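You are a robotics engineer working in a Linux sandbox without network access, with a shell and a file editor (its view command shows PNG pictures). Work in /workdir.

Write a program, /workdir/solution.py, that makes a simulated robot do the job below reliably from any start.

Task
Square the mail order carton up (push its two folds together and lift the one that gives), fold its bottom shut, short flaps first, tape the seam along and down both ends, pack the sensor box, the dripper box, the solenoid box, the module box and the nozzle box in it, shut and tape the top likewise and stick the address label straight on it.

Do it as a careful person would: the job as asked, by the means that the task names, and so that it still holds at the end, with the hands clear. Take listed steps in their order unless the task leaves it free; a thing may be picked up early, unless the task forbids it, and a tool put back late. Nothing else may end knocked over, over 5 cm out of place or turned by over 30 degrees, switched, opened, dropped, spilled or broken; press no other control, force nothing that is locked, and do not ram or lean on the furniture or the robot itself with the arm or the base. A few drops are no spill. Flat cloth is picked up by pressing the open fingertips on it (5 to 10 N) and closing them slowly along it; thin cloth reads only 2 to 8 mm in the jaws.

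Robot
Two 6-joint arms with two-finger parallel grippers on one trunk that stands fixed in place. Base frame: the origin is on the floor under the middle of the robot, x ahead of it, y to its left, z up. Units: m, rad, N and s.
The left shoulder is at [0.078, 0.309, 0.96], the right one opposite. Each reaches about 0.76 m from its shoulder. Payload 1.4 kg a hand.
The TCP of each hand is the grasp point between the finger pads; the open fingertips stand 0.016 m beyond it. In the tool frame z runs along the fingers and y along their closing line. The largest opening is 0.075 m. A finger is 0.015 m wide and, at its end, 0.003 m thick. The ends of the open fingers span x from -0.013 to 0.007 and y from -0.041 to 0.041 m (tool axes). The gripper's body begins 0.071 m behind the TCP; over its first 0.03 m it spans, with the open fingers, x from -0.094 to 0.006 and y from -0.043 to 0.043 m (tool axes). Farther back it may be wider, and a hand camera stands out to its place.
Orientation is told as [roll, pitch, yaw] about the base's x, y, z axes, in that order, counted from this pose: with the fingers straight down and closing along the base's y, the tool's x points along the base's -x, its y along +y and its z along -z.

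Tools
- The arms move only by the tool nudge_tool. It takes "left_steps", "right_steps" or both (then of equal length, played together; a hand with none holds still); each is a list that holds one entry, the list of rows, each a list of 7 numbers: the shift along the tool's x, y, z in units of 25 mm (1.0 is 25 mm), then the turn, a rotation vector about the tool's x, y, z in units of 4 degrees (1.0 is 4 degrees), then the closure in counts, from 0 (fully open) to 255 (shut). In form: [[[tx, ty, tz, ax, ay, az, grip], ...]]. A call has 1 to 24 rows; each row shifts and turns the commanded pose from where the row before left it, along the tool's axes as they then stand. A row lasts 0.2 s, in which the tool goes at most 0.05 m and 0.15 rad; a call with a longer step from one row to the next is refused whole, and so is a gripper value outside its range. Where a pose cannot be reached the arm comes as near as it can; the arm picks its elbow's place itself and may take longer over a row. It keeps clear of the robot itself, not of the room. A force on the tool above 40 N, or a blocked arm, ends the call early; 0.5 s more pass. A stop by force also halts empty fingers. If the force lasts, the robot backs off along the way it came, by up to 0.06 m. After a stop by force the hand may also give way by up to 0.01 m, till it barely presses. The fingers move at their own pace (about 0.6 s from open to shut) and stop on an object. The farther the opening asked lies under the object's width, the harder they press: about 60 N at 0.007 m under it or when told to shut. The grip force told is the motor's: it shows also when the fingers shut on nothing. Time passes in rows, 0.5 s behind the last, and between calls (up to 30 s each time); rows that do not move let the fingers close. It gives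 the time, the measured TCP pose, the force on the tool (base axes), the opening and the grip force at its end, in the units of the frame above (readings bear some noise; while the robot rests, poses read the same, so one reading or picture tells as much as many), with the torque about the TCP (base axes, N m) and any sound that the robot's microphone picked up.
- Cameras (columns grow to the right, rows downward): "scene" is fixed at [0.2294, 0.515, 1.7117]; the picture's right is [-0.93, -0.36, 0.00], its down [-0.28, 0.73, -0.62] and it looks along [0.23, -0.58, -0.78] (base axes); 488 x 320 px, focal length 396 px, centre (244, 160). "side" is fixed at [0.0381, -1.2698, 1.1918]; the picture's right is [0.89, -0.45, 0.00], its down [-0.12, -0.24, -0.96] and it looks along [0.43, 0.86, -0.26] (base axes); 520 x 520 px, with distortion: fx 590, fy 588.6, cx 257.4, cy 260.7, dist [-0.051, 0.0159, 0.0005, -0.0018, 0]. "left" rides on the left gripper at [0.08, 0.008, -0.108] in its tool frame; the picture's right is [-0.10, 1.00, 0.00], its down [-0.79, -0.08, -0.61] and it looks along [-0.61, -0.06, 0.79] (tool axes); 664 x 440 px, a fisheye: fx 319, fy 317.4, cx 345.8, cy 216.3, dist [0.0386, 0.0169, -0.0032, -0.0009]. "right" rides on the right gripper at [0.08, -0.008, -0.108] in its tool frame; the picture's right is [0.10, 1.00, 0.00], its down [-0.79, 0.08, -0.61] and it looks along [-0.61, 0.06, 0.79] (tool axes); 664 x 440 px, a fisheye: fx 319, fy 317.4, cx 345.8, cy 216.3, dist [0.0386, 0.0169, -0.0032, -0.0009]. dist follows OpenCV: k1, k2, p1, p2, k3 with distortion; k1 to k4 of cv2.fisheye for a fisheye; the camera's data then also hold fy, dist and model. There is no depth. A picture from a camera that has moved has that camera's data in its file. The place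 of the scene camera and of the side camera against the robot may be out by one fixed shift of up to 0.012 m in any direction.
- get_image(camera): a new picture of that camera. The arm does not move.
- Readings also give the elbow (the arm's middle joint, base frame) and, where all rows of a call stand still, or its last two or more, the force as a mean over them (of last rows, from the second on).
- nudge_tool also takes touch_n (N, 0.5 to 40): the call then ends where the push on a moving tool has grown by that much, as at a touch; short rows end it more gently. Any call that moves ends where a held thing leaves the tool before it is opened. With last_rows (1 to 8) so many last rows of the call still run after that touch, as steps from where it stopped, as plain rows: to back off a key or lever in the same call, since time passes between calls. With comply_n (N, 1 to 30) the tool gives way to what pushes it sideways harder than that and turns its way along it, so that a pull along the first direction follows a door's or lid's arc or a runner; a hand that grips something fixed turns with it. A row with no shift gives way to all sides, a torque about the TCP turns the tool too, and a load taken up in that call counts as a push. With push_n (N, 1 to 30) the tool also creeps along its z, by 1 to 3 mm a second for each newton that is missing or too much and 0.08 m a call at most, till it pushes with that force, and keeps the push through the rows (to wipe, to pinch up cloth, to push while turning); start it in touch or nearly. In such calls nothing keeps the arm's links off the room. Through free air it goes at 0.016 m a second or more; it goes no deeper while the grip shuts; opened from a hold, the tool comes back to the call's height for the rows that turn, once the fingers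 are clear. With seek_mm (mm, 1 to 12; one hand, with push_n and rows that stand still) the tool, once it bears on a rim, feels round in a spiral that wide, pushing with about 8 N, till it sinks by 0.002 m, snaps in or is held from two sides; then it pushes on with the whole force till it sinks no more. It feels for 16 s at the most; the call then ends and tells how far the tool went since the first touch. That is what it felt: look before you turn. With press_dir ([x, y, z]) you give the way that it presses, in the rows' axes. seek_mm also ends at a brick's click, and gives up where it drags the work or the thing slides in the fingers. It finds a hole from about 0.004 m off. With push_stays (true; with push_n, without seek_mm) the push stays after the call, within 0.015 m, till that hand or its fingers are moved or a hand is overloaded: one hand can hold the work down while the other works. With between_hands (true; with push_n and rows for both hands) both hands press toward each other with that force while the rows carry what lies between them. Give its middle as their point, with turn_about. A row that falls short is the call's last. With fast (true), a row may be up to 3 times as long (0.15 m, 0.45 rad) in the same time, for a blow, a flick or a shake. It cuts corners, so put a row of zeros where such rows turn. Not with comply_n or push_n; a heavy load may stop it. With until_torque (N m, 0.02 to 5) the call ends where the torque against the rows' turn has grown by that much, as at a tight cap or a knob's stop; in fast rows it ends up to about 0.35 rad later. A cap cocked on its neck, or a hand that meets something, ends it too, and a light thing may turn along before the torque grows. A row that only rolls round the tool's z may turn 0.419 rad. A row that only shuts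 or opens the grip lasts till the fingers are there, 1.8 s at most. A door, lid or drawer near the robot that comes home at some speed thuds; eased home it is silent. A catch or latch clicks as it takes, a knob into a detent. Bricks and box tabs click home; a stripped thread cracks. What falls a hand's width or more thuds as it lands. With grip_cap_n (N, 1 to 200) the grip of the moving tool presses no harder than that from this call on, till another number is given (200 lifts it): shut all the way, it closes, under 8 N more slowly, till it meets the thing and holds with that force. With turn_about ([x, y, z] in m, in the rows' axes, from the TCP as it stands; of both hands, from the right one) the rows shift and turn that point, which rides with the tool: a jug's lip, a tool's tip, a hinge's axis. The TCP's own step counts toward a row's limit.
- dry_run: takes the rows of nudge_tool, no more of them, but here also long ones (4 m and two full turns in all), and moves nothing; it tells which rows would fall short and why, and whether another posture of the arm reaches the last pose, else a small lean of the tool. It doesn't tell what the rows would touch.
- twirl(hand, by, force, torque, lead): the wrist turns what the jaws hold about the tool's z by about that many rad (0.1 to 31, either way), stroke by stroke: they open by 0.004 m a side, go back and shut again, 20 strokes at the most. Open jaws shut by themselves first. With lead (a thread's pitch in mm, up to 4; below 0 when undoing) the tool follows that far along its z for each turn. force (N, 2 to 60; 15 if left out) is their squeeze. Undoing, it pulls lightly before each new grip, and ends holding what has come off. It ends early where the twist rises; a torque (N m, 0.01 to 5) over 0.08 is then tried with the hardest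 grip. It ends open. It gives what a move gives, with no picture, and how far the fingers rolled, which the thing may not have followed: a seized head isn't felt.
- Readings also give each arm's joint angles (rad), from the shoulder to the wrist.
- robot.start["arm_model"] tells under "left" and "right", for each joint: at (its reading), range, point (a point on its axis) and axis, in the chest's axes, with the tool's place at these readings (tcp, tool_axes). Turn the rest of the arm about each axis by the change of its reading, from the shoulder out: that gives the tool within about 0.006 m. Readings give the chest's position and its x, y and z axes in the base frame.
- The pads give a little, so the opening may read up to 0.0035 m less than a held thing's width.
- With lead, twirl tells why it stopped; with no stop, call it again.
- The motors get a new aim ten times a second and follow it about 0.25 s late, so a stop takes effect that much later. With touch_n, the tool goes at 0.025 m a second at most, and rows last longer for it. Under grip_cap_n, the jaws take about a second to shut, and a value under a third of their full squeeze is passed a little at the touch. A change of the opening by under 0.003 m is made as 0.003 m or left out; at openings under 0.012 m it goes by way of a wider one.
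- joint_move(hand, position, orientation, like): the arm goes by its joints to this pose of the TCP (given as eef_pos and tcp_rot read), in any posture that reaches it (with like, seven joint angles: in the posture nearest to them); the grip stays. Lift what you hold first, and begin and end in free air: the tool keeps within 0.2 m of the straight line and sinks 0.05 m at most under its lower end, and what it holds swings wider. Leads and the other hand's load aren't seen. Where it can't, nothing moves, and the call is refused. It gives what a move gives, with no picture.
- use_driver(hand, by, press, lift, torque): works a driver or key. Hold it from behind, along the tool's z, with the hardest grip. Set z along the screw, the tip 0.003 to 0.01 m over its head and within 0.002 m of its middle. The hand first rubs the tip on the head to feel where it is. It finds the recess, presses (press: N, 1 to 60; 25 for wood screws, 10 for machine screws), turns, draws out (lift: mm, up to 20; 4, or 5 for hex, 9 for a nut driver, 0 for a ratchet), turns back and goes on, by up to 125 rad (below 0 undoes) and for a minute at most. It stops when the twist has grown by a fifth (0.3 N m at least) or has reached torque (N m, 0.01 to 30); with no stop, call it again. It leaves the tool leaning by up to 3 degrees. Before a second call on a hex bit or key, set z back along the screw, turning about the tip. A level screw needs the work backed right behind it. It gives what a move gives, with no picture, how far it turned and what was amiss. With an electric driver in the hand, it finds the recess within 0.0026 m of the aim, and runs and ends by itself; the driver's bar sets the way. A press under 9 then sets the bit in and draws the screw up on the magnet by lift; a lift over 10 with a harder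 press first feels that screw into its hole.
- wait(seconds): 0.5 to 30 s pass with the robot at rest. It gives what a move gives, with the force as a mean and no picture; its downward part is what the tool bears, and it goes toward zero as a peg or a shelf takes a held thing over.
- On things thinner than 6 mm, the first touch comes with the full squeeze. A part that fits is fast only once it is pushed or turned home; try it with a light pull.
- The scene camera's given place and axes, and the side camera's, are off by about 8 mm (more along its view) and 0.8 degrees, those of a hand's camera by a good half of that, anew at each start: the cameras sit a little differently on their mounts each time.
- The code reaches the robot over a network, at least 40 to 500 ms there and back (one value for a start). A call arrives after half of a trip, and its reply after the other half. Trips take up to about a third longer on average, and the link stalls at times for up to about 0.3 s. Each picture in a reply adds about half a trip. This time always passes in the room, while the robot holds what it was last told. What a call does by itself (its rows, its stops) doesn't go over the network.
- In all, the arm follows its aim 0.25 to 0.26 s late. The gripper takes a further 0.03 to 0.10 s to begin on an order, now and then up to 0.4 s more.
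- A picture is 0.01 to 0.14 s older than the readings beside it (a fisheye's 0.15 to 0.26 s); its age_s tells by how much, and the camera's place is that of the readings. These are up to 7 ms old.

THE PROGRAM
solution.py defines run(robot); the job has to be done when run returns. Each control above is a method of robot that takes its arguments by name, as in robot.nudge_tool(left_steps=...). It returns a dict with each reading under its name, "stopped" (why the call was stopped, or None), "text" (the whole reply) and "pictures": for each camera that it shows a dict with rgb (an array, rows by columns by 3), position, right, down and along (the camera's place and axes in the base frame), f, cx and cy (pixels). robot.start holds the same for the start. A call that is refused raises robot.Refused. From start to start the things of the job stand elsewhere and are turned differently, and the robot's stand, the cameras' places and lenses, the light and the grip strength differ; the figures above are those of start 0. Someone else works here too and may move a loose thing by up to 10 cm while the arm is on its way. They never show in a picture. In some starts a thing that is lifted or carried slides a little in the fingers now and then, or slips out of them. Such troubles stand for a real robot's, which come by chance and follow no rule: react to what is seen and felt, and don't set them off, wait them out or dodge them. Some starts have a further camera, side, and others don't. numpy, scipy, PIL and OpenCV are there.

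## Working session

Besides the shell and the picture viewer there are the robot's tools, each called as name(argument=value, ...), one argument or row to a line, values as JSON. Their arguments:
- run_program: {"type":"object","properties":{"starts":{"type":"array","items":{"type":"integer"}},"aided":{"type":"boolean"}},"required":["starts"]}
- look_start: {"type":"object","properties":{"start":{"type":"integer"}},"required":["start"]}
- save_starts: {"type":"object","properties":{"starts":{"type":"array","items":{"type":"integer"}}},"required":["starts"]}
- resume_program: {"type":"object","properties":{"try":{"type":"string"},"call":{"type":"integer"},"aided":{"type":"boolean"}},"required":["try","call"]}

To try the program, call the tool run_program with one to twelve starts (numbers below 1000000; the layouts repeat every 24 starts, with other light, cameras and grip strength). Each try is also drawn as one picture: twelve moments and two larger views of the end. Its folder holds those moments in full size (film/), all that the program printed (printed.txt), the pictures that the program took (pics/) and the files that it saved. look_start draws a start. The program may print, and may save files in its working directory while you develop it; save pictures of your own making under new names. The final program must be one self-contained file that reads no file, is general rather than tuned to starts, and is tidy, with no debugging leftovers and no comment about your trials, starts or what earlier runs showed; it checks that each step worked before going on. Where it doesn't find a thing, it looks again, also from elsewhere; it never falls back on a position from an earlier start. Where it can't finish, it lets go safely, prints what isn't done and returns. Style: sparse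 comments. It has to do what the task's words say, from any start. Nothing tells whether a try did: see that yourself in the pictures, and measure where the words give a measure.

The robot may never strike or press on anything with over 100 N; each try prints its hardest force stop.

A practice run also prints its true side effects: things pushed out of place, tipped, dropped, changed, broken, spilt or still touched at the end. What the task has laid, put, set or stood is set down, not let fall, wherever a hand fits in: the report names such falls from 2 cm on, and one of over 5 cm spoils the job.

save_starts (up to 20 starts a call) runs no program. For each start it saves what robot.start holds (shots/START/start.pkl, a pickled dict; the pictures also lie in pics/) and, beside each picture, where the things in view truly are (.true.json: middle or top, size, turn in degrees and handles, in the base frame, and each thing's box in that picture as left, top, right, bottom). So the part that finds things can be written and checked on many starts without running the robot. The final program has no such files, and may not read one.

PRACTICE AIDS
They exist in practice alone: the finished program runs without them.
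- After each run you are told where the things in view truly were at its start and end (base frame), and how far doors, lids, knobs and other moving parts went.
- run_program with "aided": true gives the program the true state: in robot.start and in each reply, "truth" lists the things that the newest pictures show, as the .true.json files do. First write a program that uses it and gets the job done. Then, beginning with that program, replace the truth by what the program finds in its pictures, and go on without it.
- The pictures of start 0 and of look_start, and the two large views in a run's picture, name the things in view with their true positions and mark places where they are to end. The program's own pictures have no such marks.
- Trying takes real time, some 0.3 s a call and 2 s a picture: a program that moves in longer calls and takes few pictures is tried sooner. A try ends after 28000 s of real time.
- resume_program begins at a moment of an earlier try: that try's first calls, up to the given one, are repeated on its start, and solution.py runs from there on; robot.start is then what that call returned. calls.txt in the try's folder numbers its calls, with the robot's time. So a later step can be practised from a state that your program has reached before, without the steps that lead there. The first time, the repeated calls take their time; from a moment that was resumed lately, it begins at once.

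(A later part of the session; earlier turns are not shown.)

View /workdir/tmp/s0_scene.png

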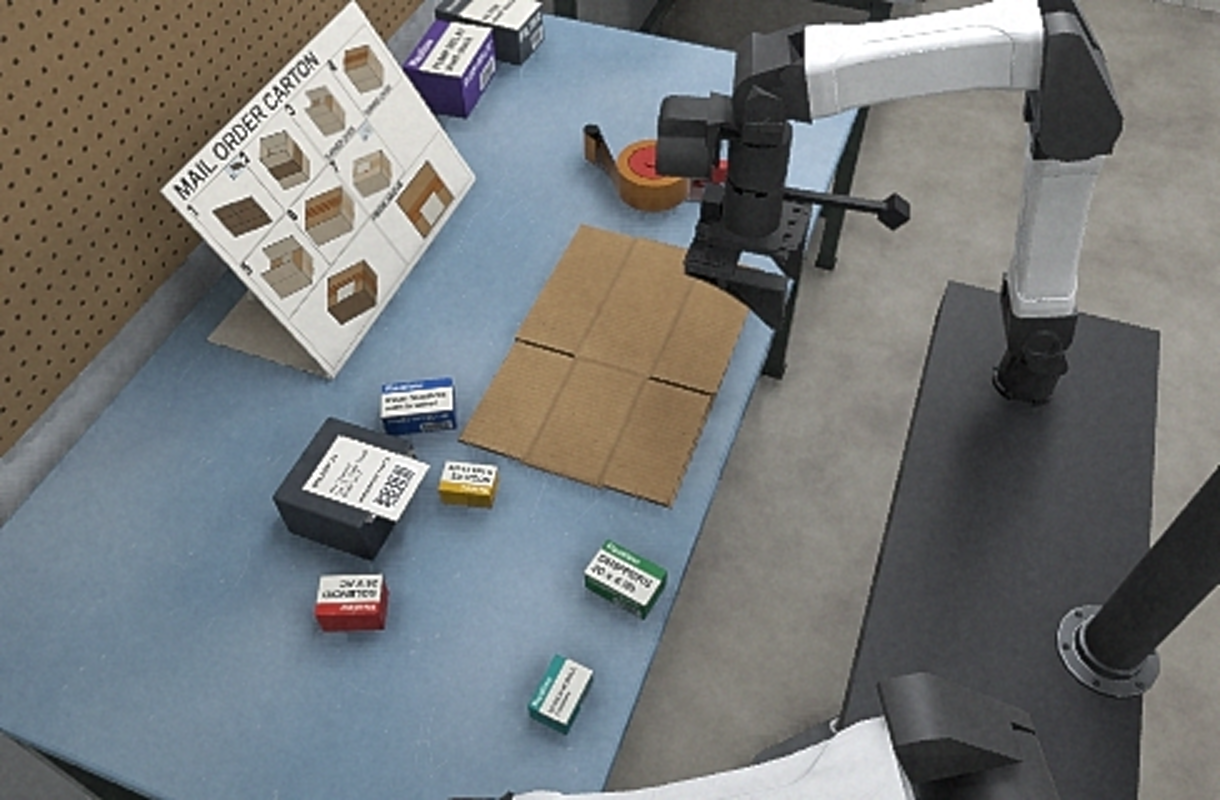

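View /workdir/tmp/s0_side.png

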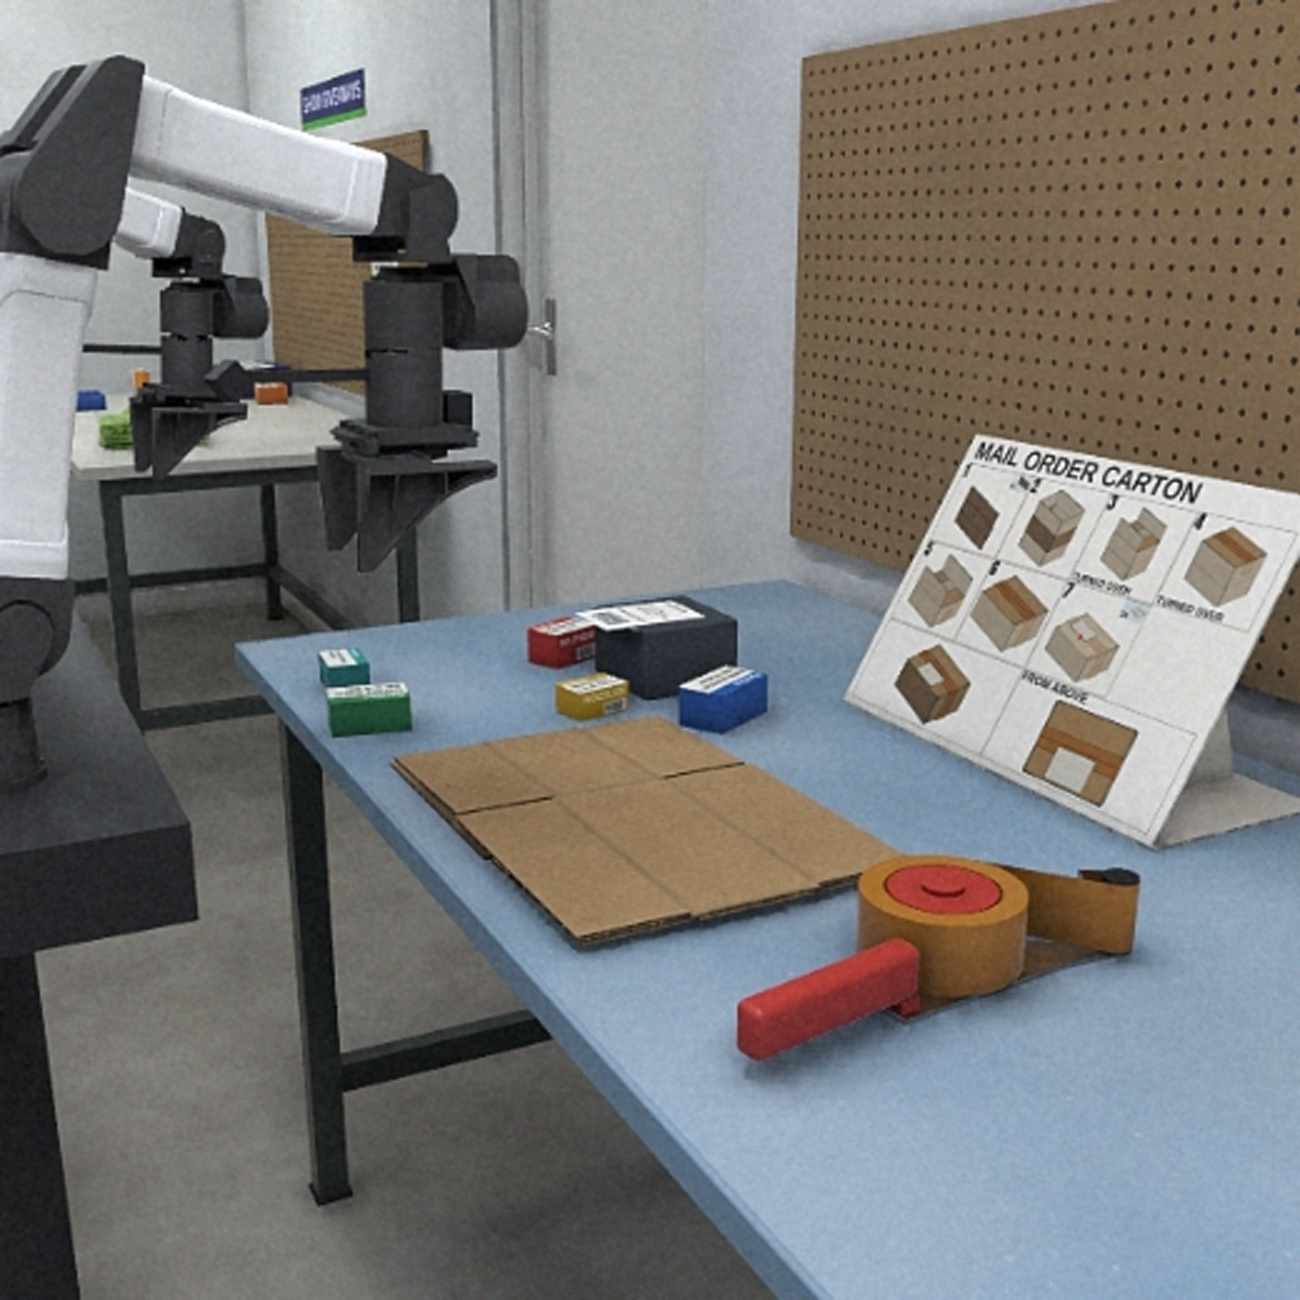

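View /workdir/tmp/s0_right.png

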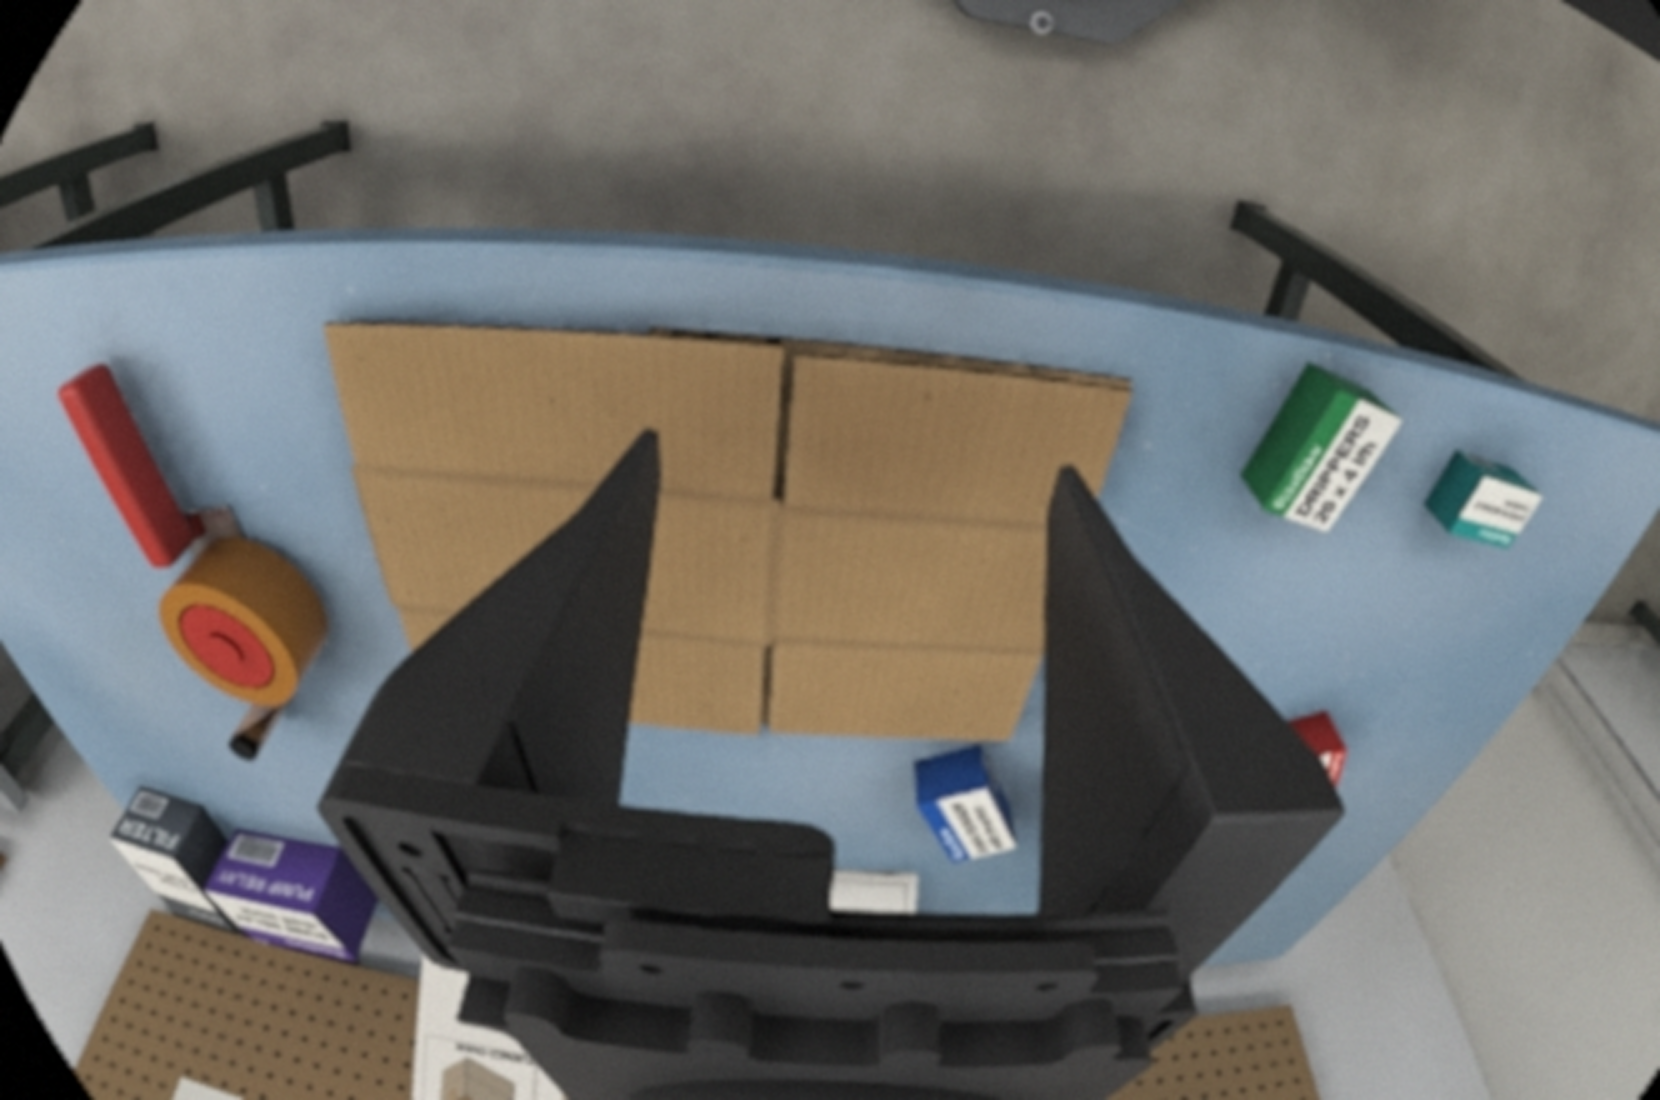

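```bash
cd /workdir; python3 -c "
import pickle, cv2, numpy as np, json, glob
ims=[]
for s in range(24):
    d=pickle.load(open(f'shots/{s}/start.pkl','rb'))
    im=d['pictures']['scene']['rgb'][...,::-1].copy()
    print(s, {c:(p['rgb'].shape[:2], p.get('model'), p['f']) for c,p in d['pictures'].items()}, d['pictures']['scene']['position'], d['chest position'], d['left_eef_pos'], d['right_eef_pos'])
    im=cv2.resize(im,(488,320))
    cv2.putText(im,str(s),(5,25),0,0.9,(0,255,255),2)
    ims.append(im)
for k in range(2):
    cv2.imwrite(f'tmp/all{k}.png',np.vstack([np.hstack(ims[k*12+r*3:k*12+r*3+3]) for r in range(4)]))
for s in range(24):
    T={}
    for f in glob.glob(f'shots/{s}/pics/*.true.json'):
        for t in json.load(open(f))['things']: T[t['name']]=t
    print(s, *[f\"{n[:14]}:{T[n]['centre']},{T[n]['yaw']}\" for n in ['mail order carton','address label'] if n in T], T['mail order carton']['size'], T['mail order carton inside']['size'], [n for n in T if 'carton' not in n and n not in ('sensor box','dripper box','solenoid box','module box','nozzle box','address label')])
"
```

```text
0 {'scene': ((320, 488), None, 396.4), 'right': ((440, 664), 'fisheye', 319.0), 'left': ((440, 664), 'fisheye', 319.0), 'side': ((520, 520), 'radial', 590.0)} [0.2294 0.515  1.7117] [-0.0002, -0.0001, 0.96] [0.28, 0.4305, 0.9552] [0.3282, -0.222, 0.9769]
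1 {'scene': ((320, 488), None, 333.3), 'right': ((440, 664), 'fisheye', 319.0), 'left': ((440, 664), 'fisheye', 319.0), 'side': ((520, 520), 'radial', 403.1)} [ 0.4167 -0.7501  1.6815] [0.0002, 0.0003, 0.9599] [0.2796, 0.4283, 0.9942] [0.3152, -0.2394, 1.0016]
2 {'scene': ((320, 488), None, 398.0), 'right': ((440, 664), 'fisheye', 319.0), 'left': ((440, 664), 'fisheye', 319.0), 'side': ((520, 520), 'radial', 513.4)} [0.3601 0.5667 1.6555] [0.0001, -0.0, 0.96] [0.272, 0.4504, 1.0121] [0.3407, -0.2002, 0.9558]
3 {'scene': ((320, 488), None, 402.5), 'right': ((440, 664), 'fisheye', 319.0), 'left': ((440, 664), 'fisheye', 319.0), 'side': ((520, 520), 'radial', 388.9)} [0.2327 0.5275 1.7035] [-0.0, 0.0, 0.9599] [0.2874, 0.4248, 1.0089] [0.2972, -0.1513, 1.0137]
4 {'scene': ((320, 488), None, 410.8), 'right': ((440, 664), 'fisheye', 319.0), 'left': ((440, 664), 'fisheye', 319.0), 'side': ((520, 520), 'radial', 604.6)} [ 0.151  -0.8081  1.4635] [0.0, -0.0001, 0.9602] [0.2852, 0.4188, 0.9544] [0.3512, -0.2362, 0.9568]
5 {'scene': ((320, 488), None, 439.6), 'right': ((440, 664), 'fisheye', 319.0), 'left': ((440, 664), 'fisheye', 319.0), 'side': ((520, 520), 'radial', 658.1)} [ 0.1274 -1.0601  1.6587] [0.0001, -0.0, 0.9599] [0.3149, 0.1144, 0.9581] [0.3258, -0.2272, 1.0111]
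6 {'scene': ((320, 488), None, 413.5), 'right': ((440, 664), 'fisheye', 319.0), 'left': ((440, 664), 'fisheye', 319.0), 'side': ((520, 520), 'radial', 407.4)} [0.1973 0.5653 1.6599] [-0.0, -0.0001, 0.9598] [0.2587, 0.4717, 1.0065] [0.3146, -0.1047, 0.9574]
7 {'scene': ((320, 488), None, 346.4), 'right': ((440, 664), 'fisheye', 319.0), 'left': ((440, 664), 'fisheye', 319.0), 'side': ((520, 520), 'radial', 402.3)} [ 0.7595 -0.6499  1.4778] [0.0, -0.0002, 0.9599] [0.3022, 0.1393, 0.9969] [0.324, -0.0778, 0.9565]
8 {'scene': ((320, 488), None, 402.2), 'right': ((440, 664), 'fisheye', 319.0), 'left': ((440, 664), 'fisheye', 319.0), 'side': ((520, 520), 'radial', 658.1)} [ 0.2248 -0.6869  1.5102] [0.0, -0.0001, 0.9599] [0.2581, 0.4691, 0.9795] [0.3107, -0.1156, 0.9577]
9 {'scene': ((320, 488), None, 431.5), 'right': ((440, 664), 'fisheye', 319.0), 'left': ((440, 664), 'fisheye', 319.0), 'side': ((520, 520), 'radial', 658.1)} [ 0.2304 -0.6643  1.5994] [0.0001, 0.0001, 0.9602] [0.3264, 0.5219, 0.9586] [0.2579, -0.0918, 1.0059]
10 {'scene': ((320, 488), None, 439.6), 'right': ((440, 664), 'fisheye', 319.0), 'left': ((440, 664), 'fisheye', 319.0), 'side': ((520, 520), 'radial', 460.3)} [-0.0069 -0.9822  1.6789] [0.0002, -0.0001, 0.9599] [0.3139, 0.1094, 0.9579] [0.3368, -0.2065, 0.9875]
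11 {'scene': ((320, 488), None, 389.3), 'right': ((440, 664), 'fisheye', 319.0), 'left': ((440, 664), 'fisheye', 319.0), 'side': ((520, 520), 'radial', 597.1)} [0.2099 0.5772 1.7233] [0.0001, 0.0001, 0.9599] [0.2492, 0.4779, 0.9536] [0.3022, -0.1337, 0.9781]
12 {'scene': ((320, 488), None, 439.6), 'right': ((440, 664), 'fisheye', 319.0), 'left': ((440, 664), 'fisheye', 319.0), 'side': ((520, 520), 'radial', 658.1)} [ 0.0475 -0.6751  1.4264] [0.0001, 0.0001, 0.9598] [0.2878, 0.1695, 1.0169] [0.3219, -0.0772, 0.9572]
13 {'scene': ((320, 488), None, 389.2), 'right': ((440, 664), 'fisheye', 319.0), 'left': ((440, 664), 'fisheye', 319.0), 'side': ((520, 520), 'radial', 433.4)} [ 0.4079 -0.6138  1.6049] [0.0, -0.0, 0.96] [0.3382, 0.204, 0.9569] [0.2504, -0.1015, 1.0133]
14 {'scene': ((320, 488), None, 439.6), 'right': ((440, 664), 'fisheye', 319.0), 'left': ((440, 664), 'fisheye', 319.0), 'side': ((520, 520), 'radial', 438.1)} [-0.0395 -1.3286  1.9316] [-0.0001, -0.0001, 0.9598] [0.2748, 0.4405, 0.9546] [0.3006, -0.1443, 1.0121]
15 {'scene': ((320, 488), None, 439.6), 'right': ((440, 664), 'fisheye', 319.0), 'left': ((440, 664), 'fisheye', 319.0), 'side': ((520, 520), 'radial', 436.4)} [0.1926 0.6583 1.6997] [-0.0001, -0.0001, 0.96] [0.3246, 0.5211, 0.9587] [0.2976, -0.1464, 1.0139]
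16 {'scene': ((320, 488), None, 388.4), 'right': ((440, 664), 'fisheye', 319.0), 'left': ((440, 664), 'fisheye', 319.0), 'side': ((520, 520), 'radial', 656.9)} [ 0.3494 -0.6961  1.4452] [0.0001, 0.0, 0.96] [0.2291, 0.487, 1.0193] [0.3131, -0.1075, 0.9579]
17 {'scene': ((320, 488), None, 348.5), 'right': ((440, 664), 'fisheye', 319.0), 'left': ((440, 664), 'fisheye', 319.0), 'side': ((520, 520), 'radial', 393.2)} [ 0.3989 -0.8632  1.4711] [-0.0001, 0.0, 0.96] [0.2769, 0.4368, 0.9536] [0.2966, -0.1499, 0.9824]
18 {'scene': ((320, 488), None, 439.6), 'right': ((440, 664), 'fisheye', 319.0), 'left': ((440, 664), 'fisheye', 319.0), 'side': ((520, 520), 'radial', 475.2)} [ 0.0517 -1.2016  2.0135] [-0.0001, -0.0002, 0.96] [0.2939, 0.1676, 1.0239] [0.3028, -0.1383, 0.9565]
19 {'scene': ((320, 488), None, 439.6), 'right': ((440, 664), 'fisheye', 319.0), 'left': ((440, 664), 'fisheye', 319.0), 'side': ((520, 520), 'radial', 390.9)} [ 0.1085 -0.9821  1.8357] [0.0001, -0.0001, 0.96] [0.3183, 0.1125, 0.9573] [0.3497, -0.1829, 0.9573]
20 {'scene': ((320, 488), None, 371.2), 'right': ((440, 664), 'fisheye', 319.0), 'left': ((440, 664), 'fisheye', 319.0), 'side': ((520, 520), 'radial', 384.6)} [ 0.465  -0.9025  1.4488] [-0.0, 0.0001, 0.96] [0.2794, 0.4361, 0.9544] [0.2886, -0.1675, 0.9921]
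21 {'scene': ((320, 488), None, 439.6), 'right': ((440, 664), 'fisheye', 319.0), 'left': ((440, 664), 'fisheye', 319.0), 'side': ((520, 520), 'radial', 437.3)} [ 0.1877 -0.8224  1.9458] [0.0001, 0.0, 0.96] [0.2805, 0.4244, 0.9537] [0.2913, -0.1595, 1.0241]
22 {'scene': ((320, 488), None, 432.8), 'right': ((440, 664), 'fisheye', 319.0), 'left': ((440, 664), 'fisheye', 319.0), 'side': ((520, 520), 'radial', 403.9)} [-0.0746  0.3215  1.6231] [-0.0, 0.0, 0.9601] [0.296, 0.4037, 0.9534] [0.2991, -0.2584, 0.9561]
23 {'scene': ((320, 488), None, 430.1), 'right': ((440, 664), 'fisheye', 319.0), 'left': ((440, 664), 'fisheye', 319.0), 'side': ((520, 520), 'radial', 432.2)} [0.2742 0.5794 1.6532] [0.0001, -0.0001, 0.96] [0.2803, 0.431, 0.9551] [0.2913, -0.162, 0.9894]
0 mail order car:[0.53, -0.195, 0.742],-90.0 address label:[0.705, 0.045, 0.815],-90.0 [0.24, 0.101, 0.004] [0.228, 0.158] []
1 mail order car:[0.48, -0.203, 0.742],-85.0 address label:[0.678, -0.041, 0.815],-84.0 [0.24, 0.101, 0.004] [0.228, 0.158] []
2 mail order car:[0.502, -0.171, 0.742],-82.0 address label:[0.7, 0.104, 0.815],-76.0 [0.24, 0.101, 0.004] [0.228, 0.158] []
3 mail order car:[0.53, -0.245, 0.742],-90.0 address label:[0.705, -0.005, 0.815],-90.0 [0.24, 0.101, 0.004] [0.228, 0.158] []
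4 mail order car:[0.46, -0.242, 0.742],-72.0 address label:[0.752, -0.027, 0.815],-86.0 [0.24, 0.101, 0.004] [0.228, 0.158] []Traceback (most recent call last):
  File "<string>", line 17, in <module>
    print(s, *[f"{n[:14]}:{T[n]['centre']},{T[n]['yaw']}" for n in ['mail order carton','address label'] if n in T], T['mail order carton']['size'], T['mail order carton inside']['size'], [n for n in T if 'carton' not in n and n not in ('sensor box','dripper box','solenoid box','module box','nozzle box','address label')])
                                                                                                                     ~^^^^^^^^^^^^^^^^^^^^^
KeyError: 'mail order carton'
```

View /workdir/tmp/all0.png

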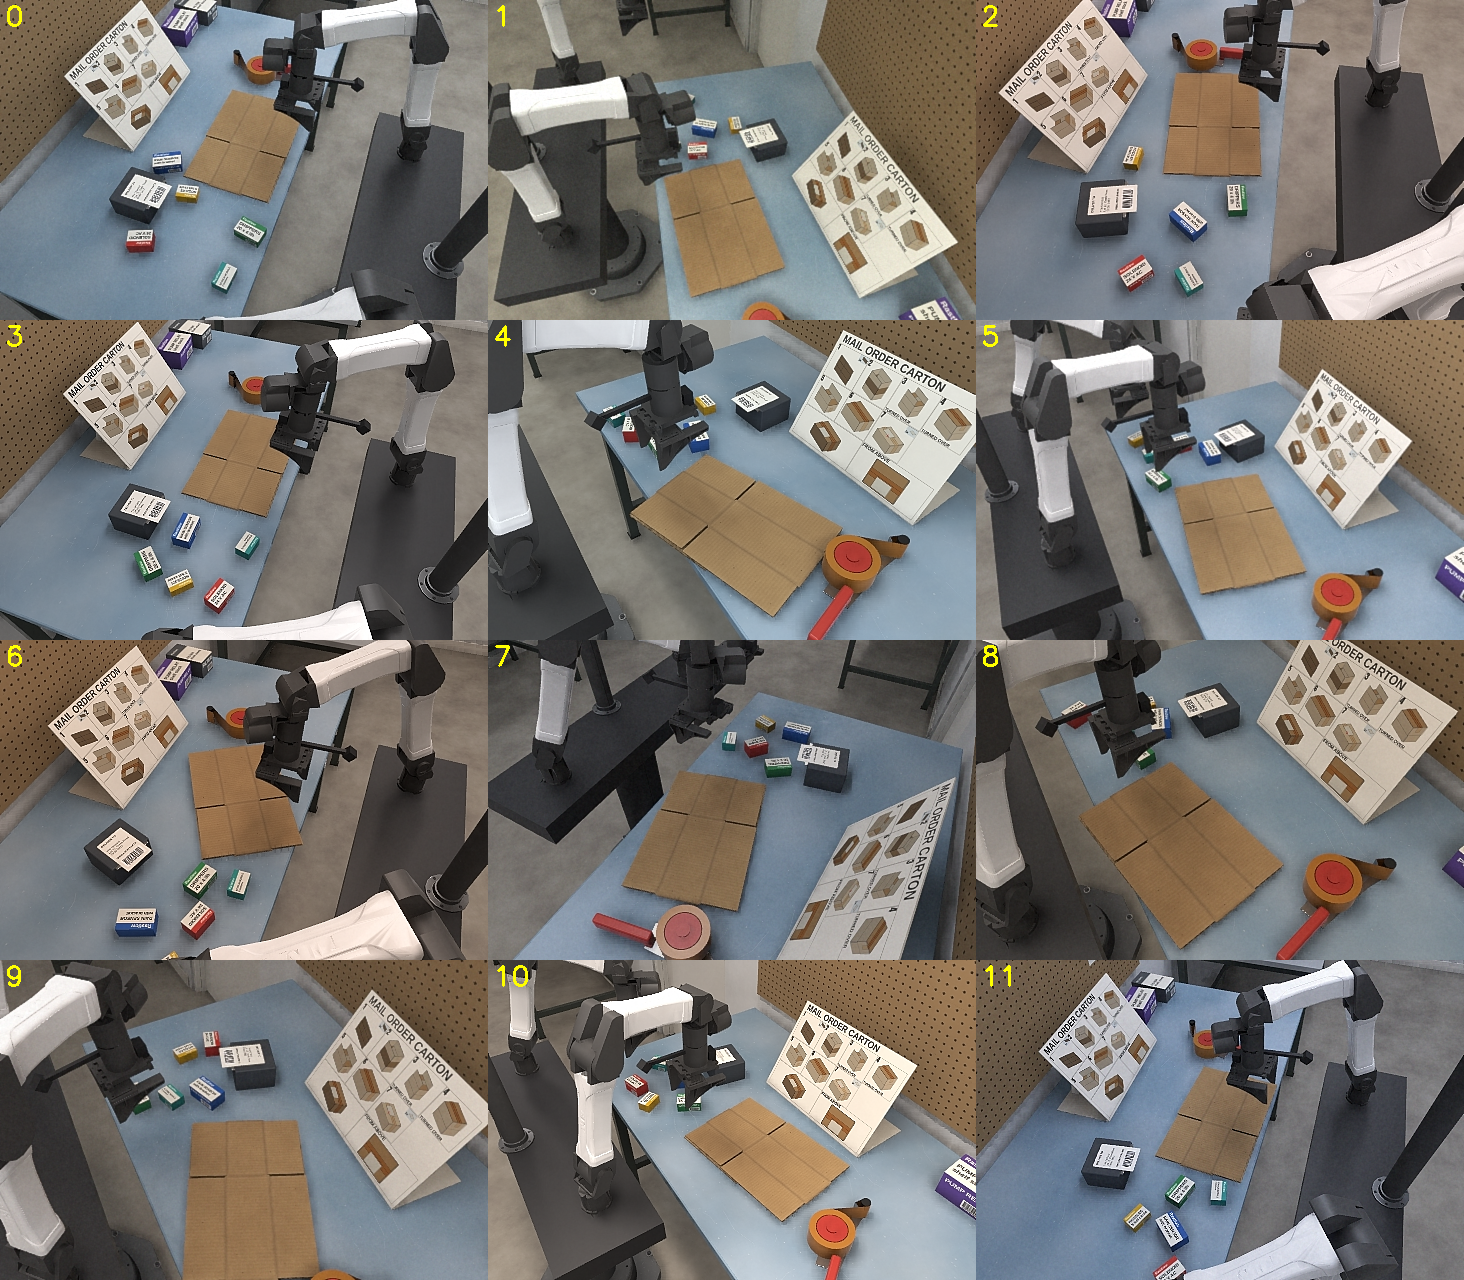

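View /workdir/tmp/all1.png

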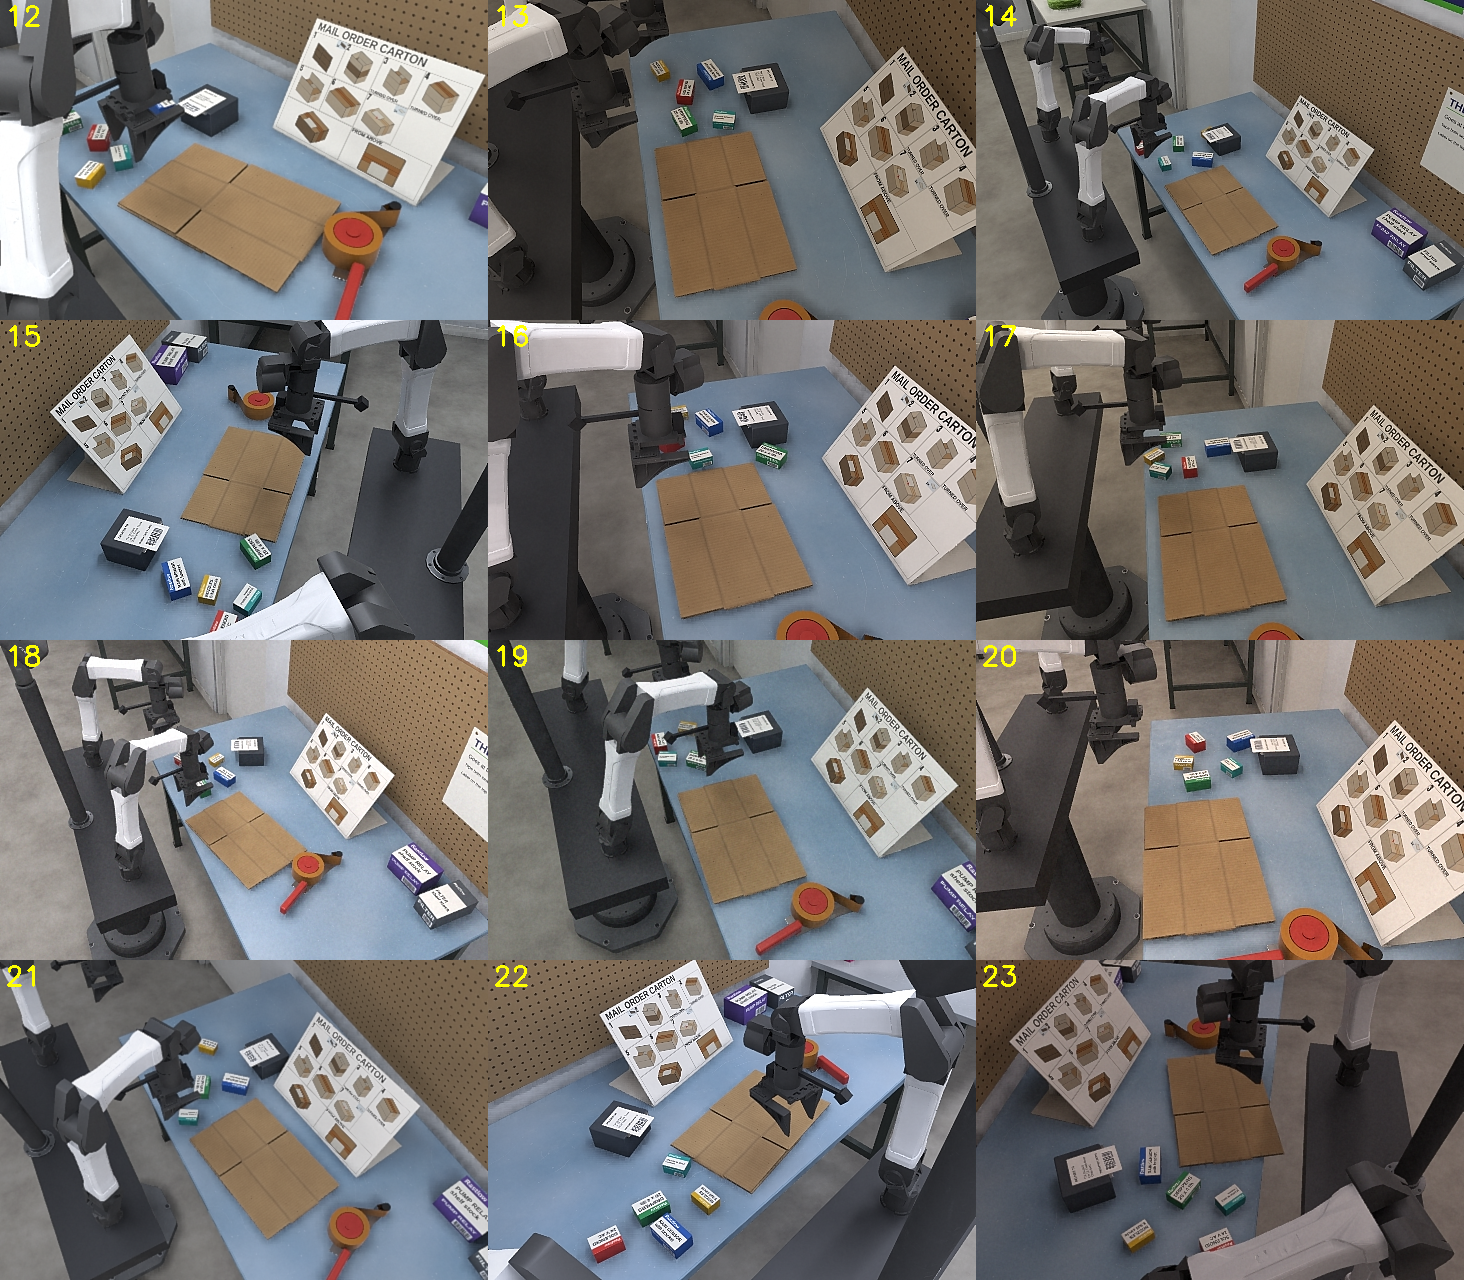

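```bash
cd /workdir; python3 -c "
import pickle, cv2, numpy as np, json, glob
for s in range(24):
    T={}
    for f in glob.glob(f'shots/{s}/pics/*.true.json'):
        for t in json.load(open(f))['things']: T[t['name']]=t
    w=T.get('mail order carton left wall'); 
    print(s, *[f\"{n[:6]}:{T[n]['centre'][:2]},{T[n]['yaw']:.0f}\" for n in ['mail order carton','address label','sensor box','dripper box','solenoid box','module box','nozzle box'] if n in T], [n for n in T if 'carton' not in n and n not in ('sensor box','dripper box','solenoid box','module box','nozzle box','address label')])
ims=[]
for s in range(24):
    d=pickle.load(open(f'shots/{s}/start.pkl','rb'))
    im=d['pictures']['side']['rgb'][...,::-1].copy()
    im=cv2.resize(im,(260,260),interpolation=cv2.INTER_AREA)
    cv2.putText(im,str(s),(5,25),0,0.9,(0,255,255),2)
    ims.append(im)
cv2.imwrite(f'tmp/allside.png',np.vstack([np.hstack(ims[r*6:r*6+6]) for r in range(4)]))
"
```

```text
0 mail o:[0.53, -0.195],-90 addres:[0.705, 0.045],-90 sensor:[0.725, -0.097],-152 drippe:[0.408, 0.034],169 soleno:[0.668, 0.163],23 module:[0.424, 0.176],-95 nozzle:[0.62, -0.018],13 []
1 mail o:[0.48, -0.203],-85 addres:[0.678, -0.041],-84 sensor:[0.508, 0.08],154 drippe:[0.369, 0.018],35 soleno:[0.466, -0.02],-9 module:[0.463, 0.249],141 nozzle:[0.623, 0.074],87 []
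2 mail o:[0.502, -0.171],-82 addres:[0.7, 0.104],-76 sensor:[0.518, 0.106],-34 drippe:[0.407, 0.024],102 soleno:[0.608, 0.254],-133 module:[0.487, 0.246],-49 nozzle:[0.711, -0.067],90 []
3 mail o:[0.53, -0.245],-90 addres:[0.705, -0.005],-90 sensor:[0.587, 0.0],-88 drippe:[0.639, 0.126],-41 soleno:[0.43, 0.147],-106 module:[0.412, -0.013],79 nozzle:[0.539, 0.147],47 []
4 mail o:[0.46, -0.242],-72 addres:[0.752, -0.027],-86 sensor:[0.558, -0.025],76 drippe:[0.46, 0.0],-95 soleno:[0.425, 0.097],-121 module:[0.407, 0.188],-84 nozzle:[0.659, 0.097],88 []
5 addres:[0.668, 0.022],-83 sensor:[0.582, 0.032],86 drippe:[0.383, -0.021],-74 soleno:[0.511, 0.118],-178 module:[0.408, 0.111],179 nozzle:[0.39, 0.219],-162 []
6 mail o:[0.461, -0.129],-59 addres:[0.686, 0.12],-107 sensor:[0.58, 0.258],21 drippe:[0.492, 0.107],-104 soleno:[0.452, 0.204],73 module:[0.399, 0.083],-86 nozzle:[0.454, 0.322],147 []
7 mail o:[0.402, -0.117],-75 addres:[0.611, 0.147],-79 sensor:[0.495, 0.292],-174 drippe:[0.507, 0.105],-145 soleno:[0.408, 0.159],-130 module:[0.315, 0.149],112 nozzle:[0.379, 0.294],-18 []
8 mail o:[0.366, -0.134],-80 addres:[0.623, 0.099],-93 sensor:[0.511, 0.138],-112 drippe:[0.415, 0.063],-79 soleno:[0.32, 0.293],-159 module:[0.406, 0.162],171 nozzle:[0.502, 0.236],171 []
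9 mail o:[0.501, -0.16],-116 addres:[0.625, 0.104],-109 sensor:[0.504, 0.069],-71 drippe:[0.329, 0.141],96 soleno:[0.597, 0.243],-109 module:[0.413, 0.103],-74 nozzle:[0.513, 0.246],-175 []
10 mail o:[0.526, -0.219],-82 addres:[0.614, 0.084],-100 sensor:[0.499, 0.104],153 drippe:[0.456, -0.008],-29 soleno:[0.35, 0.16],-77 module:[0.475, 0.235],-54 nozzle:[0.35, 0.066],-151 []
11 mail o:[0.459, -0.104],-93 addres:[0.671, 0.084],-81 sensor:[0.457, 0.218],141 drippe:[0.479, 0.103],-106 soleno:[0.421, 0.32],-122 module:[0.375, 0.075],104 nozzle:[0.56, 0.21],-112 []
12 mail o:[0.473, -0.06],-77 addres:[0.643, 0.14],-84 sensor:[0.603, 0.275],82 drippe:[0.364, 0.375],-4 soleno:[0.399, 0.25],49 module:[0.4, 0.146],-112 nozzle:[0.315, 0.138],-149 []
13 mail o:[0.48, -0.095],-90 addres:[0.655, 0.145],-90 sensor:[0.545, 0.253],107 drippe:[0.439, 0.09],-76 soleno:[0.46, 0.197],71 module:[0.549, 0.071],-20 nozzle:[0.397, 0.309],-73 ['label feeder']
14 mail o:[0.53, -0.195],-90 addres:[0.705, 0.045],-90 sensor:[0.597, -0.019],143 drippe:[0.555, 0.136],66 soleno:[0.408, 0.181],1 module:[0.447, 0.038],82 nozzle:[0.713, 0.147],14 []
15 mail o:[0.48, -0.145],-90 addres:[0.655, 0.095],-90 sensor:[0.541, 0.159],-52 drippe:[0.384, 0.024],-41 soleno:[0.39, 0.245],-91 module:[0.361, 0.159],75 nozzle:[0.455, 0.16],-85 []
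16 mail o:[0.48, -0.045],-90 addres:[0.655, 0.195],-90 sensor:[0.536, 0.272],-72 drippe:[0.669, 0.073],-47 soleno:[0.408, 0.206],-150 module:[0.475, 0.117],7 nozzle:[0.451, 0.353],1 []
17 mail o:[0.48, -0.195],-90 addres:[0.655, 0.045],-90 sensor:[0.565, 0.118],-178 drippe:[0.408, 0.2],-5 soleno:[0.455, 0.027],90 module:[0.361, 0.03],-30 nozzle:[0.344, 0.11],38 []
18 mail o:[0.47, -0.139],-77 addres:[0.684, 0.197],-114 sensor:[0.545, 0.096],113 drippe:[0.435, 0.074],-86 soleno:[0.42, 0.277],-65 module:[0.389, 0.173],-164 nozzle:[0.558, 0.22],19 []
19 mail o:[0.413, -0.217],-93 addres:[0.605, 0.045],-90 sensor:[0.492, 0.099],93 drippe:[0.392, 0.008],-41 soleno:[0.289, 0.132],84 module:[0.296, 0.054],-22 nozzle:[0.405, 0.176],-32 []
20 mail o:[0.485, -0.218],-89 addres:[0.737, 0.06],-94 sensor:[0.668, 0.179],-156 drippe:[0.503, -0.02],-173 soleno:[0.513, 0.19],114 module:[0.615, 0.036],-59 nozzle:[0.468, 0.082],-12 []
21 mail o:[0.505, -0.225],-82 addres:[0.698, 0.026],-89 sensor:[0.581, -0.017],136 drippe:[0.478, 0.028],-122 soleno:[0.408, 0.195],45 module:[0.386, -0.059],149 nozzle:[0.574, 0.182],130 []
22 mail o:[0.497, -0.266],-83 addres:[0.705, -0.073],-68 sensor:[0.388, 0.049],-180 drippe:[0.478, 0.036],78 soleno:[0.473, 0.162],76 module:[0.538, -0.092],-154 nozzle:[0.407, -0.071],1 []
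23 mail o:[0.37, -0.184],-72 addres:[0.646, 0.041],-58 sensor:[0.532, -0.014],-76 drippe:[0.436, 0.042],-114 soleno:[0.335, 0.169],33 module:[0.323, 0.05],47 nozzle:[0.51, 0.172],47 []
```

View /workdir/tmp/allside.png

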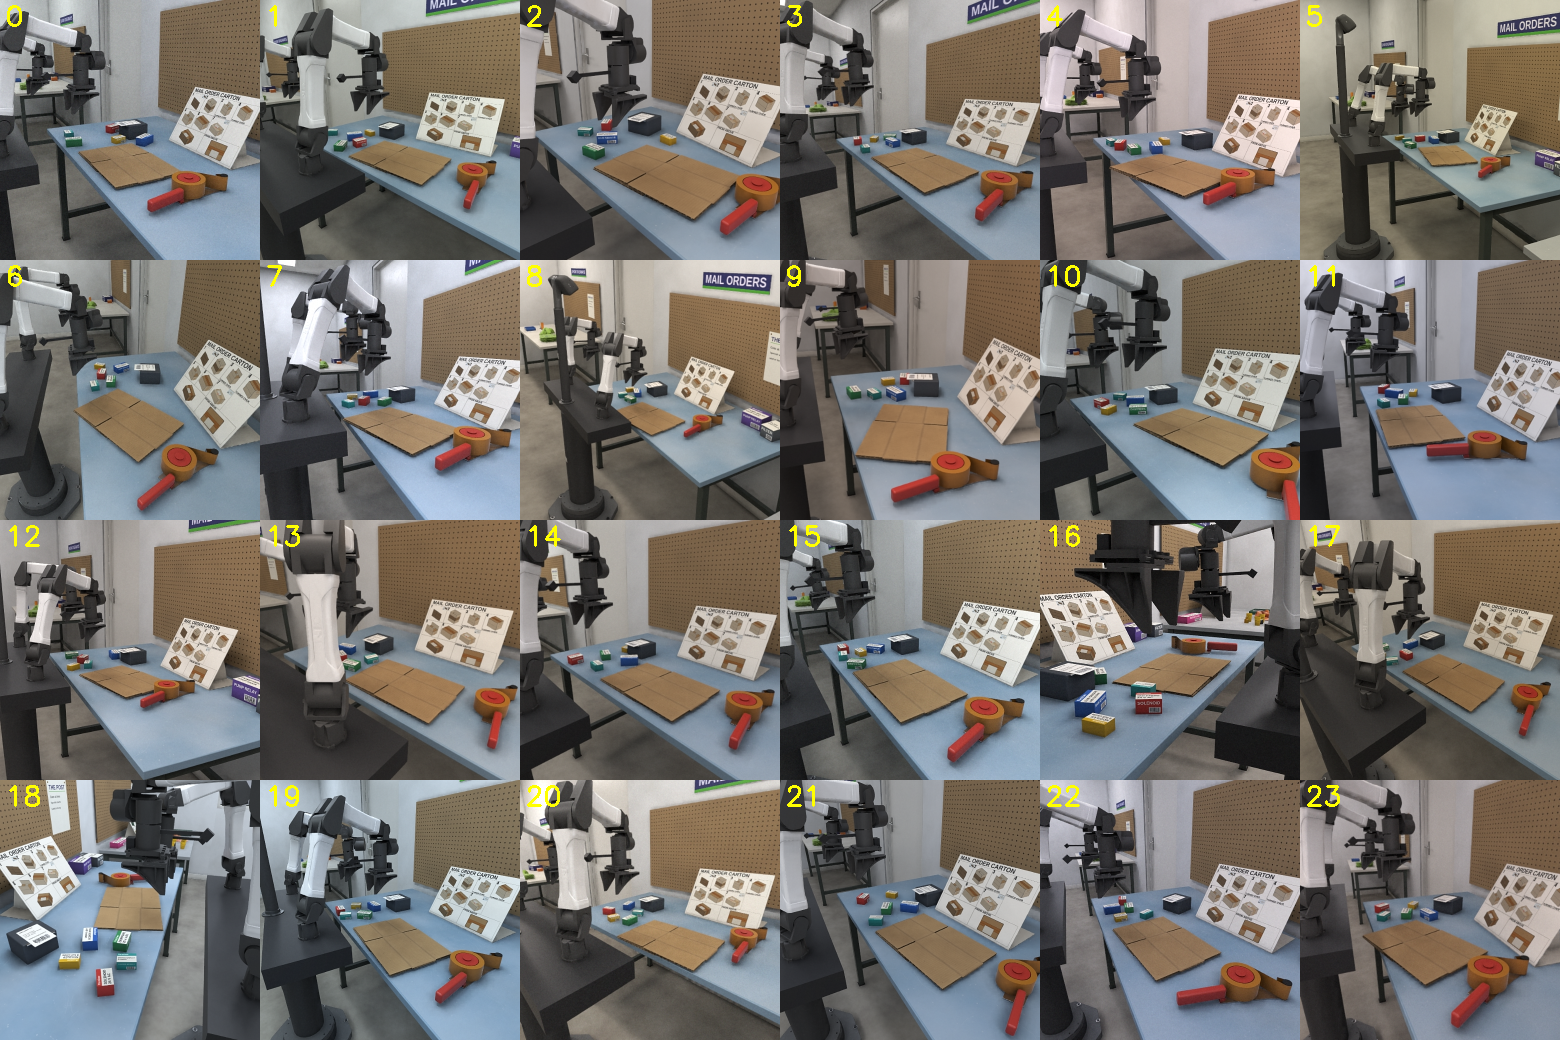

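```bash
mkdir -p /workdir/src && cd /workdir && cat > src/base.py <<'EOF'
import math
import numpy as np
import cv2
from scipy.spatial.transform import Rotation as Rot
from scipy.optimize import least_squares

DOWN = np.diag([-1.0, 1.0, -1.0])
D2R = math.pi / 180


def unit(v):
    v = np.asarray(v, float)
    return v / np.linalg.norm(v)


def rotv(v):
    return cv2.Rodrigues(np.asarray(v, float))[0]


def logr(R):
    return Rot.from_matrix(R).as_rotvec()


def pose(p, R=None):
    T = np.eye(4)
    T[:3, 3] = p
    if R is not None:
        T[:3, :3] = R
    return T


def inv(T):
    return pose(-T[:3, :3].T @ T[:3, 3], T[:3, :3].T)


def rpy(r, p, y):
    return Rot.from_euler("xyz", [r, p, y]).as_matrix() @ DOWN


def to_rpy(R):
    return Rot.from_matrix(R @ DOWN).as_euler("xyz")
EOF
cat > exp1.py <<'EOF'
import pickle, os, time
def P(r,h): return pose(r[h+'_eef_pos'], rpy(*r[h+'_tcp_rot']))
def rows_between(A,B,g,v=0.04,w=0.14):
    d=B[:3,3]-A[:3,3]; rv=logr(A[:3,:3].T@B[:3,:3])
    n=max(1,int(math.ceil(max(np.linalg.norm(d)/v,np.linalg.norm(rv)/w))))
    rows=[]
    for i in range(n):
        R=A[:3,:3]@rotv(rv*i/n)
        rows.append([*(R.T@d/n/0.025),*(rv/n/(4*D2R)),g])
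    return [[float(x) for x in r] for r in rows]
def run(robot):
    print(os.getcwd(), os.listdir('.'), [a for a in dir(robot) if not a.startswith('_')])
    r=robot.start
    print(r.keys())
    for i in range(3):
        t=time.time()
        r=robot.nudge_tool(right_steps=[[[0,0,0,0,0,0,0]]])
        print(time.time()-t, r['right_eef_pos'],r['right_tcp_rot'],r['time_s'], list(r['pictures']))
    print(r['text']); print(r.keys())
    for i in range(3):
        r=robot.nudge_tool(right_steps=[[[-0.4,0,0,0,0,0,0]]])
        print(r['right_eef_pos'],r['right_tcp_rot'],r['time_s'],r['right_contact_force'])
    for i in range(3):
        r=robot.nudge_tool(right_steps=[[[0.4,0,0,0,0,0,0]]])
        print(r['right_eef_pos'],r['right_tcp_rot'],r['time_s'],r['right_contact_force'])
    log=[]
    def go(h,p,o):
        nonlocal r
        B=pose(p,rpy(*[a*D2R for a in o]))
        rows=rows_between(P(r,h),B,0)
        for k in range(0,len(rows),24):
            t=time.time()
            r=robot.nudge_tool(**{h+'_steps':[rows[k:k+24]]})
        print(p,o,'->',r[h+'_eef_pos'],np.round(np.array(r[h+'_tcp_rot'])/D2R,1),r['stopped'],r[h+'_contact_force'],time.time()-t)
        t=time.time()
        q=robot.get_image(camera=h); log.append(q); print('img',time.time()-t)
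    go('right',[0.45,-0.55,0.93],[0,0,-30])
    go('right',[0.50,-0.60,0.86],[0,0,-30])
    go('right',[0.50,-0.52,0.84],[-25,-10,-30])
    go('right',[0.42,-0.58,0.86],[0,10,-30])
    go('right',[0.5,-0.45,0.97],[0,0,0])
    go('right',[0.62,-0.3,0.95],[0,-25,0])
    go('right',[0.66,-0.3,0.92],[0,-35,0])
    go('right',[0.6,-0.5,1.1],[0,-70,-30])
    go('right',[0.35,-0.35,0.97],[0,0,0])
    go('left',[0.5,0.15,0.95],[0,-10,-20])
    go('left',[0.6,0.08,0.87],[0,-35,-15])
    log.append(robot.get_image(camera='scene'))
    print(log[-1]['text'])
    print(robot.dry_run(right_steps=[[[-20,0,0,0,0,0,0]]])['text'])
    pickle.dump(log,open('log.pkl','wb'))
EOF
cat src/base.py exp1.py > solution.py
```

```text
(no output)
```

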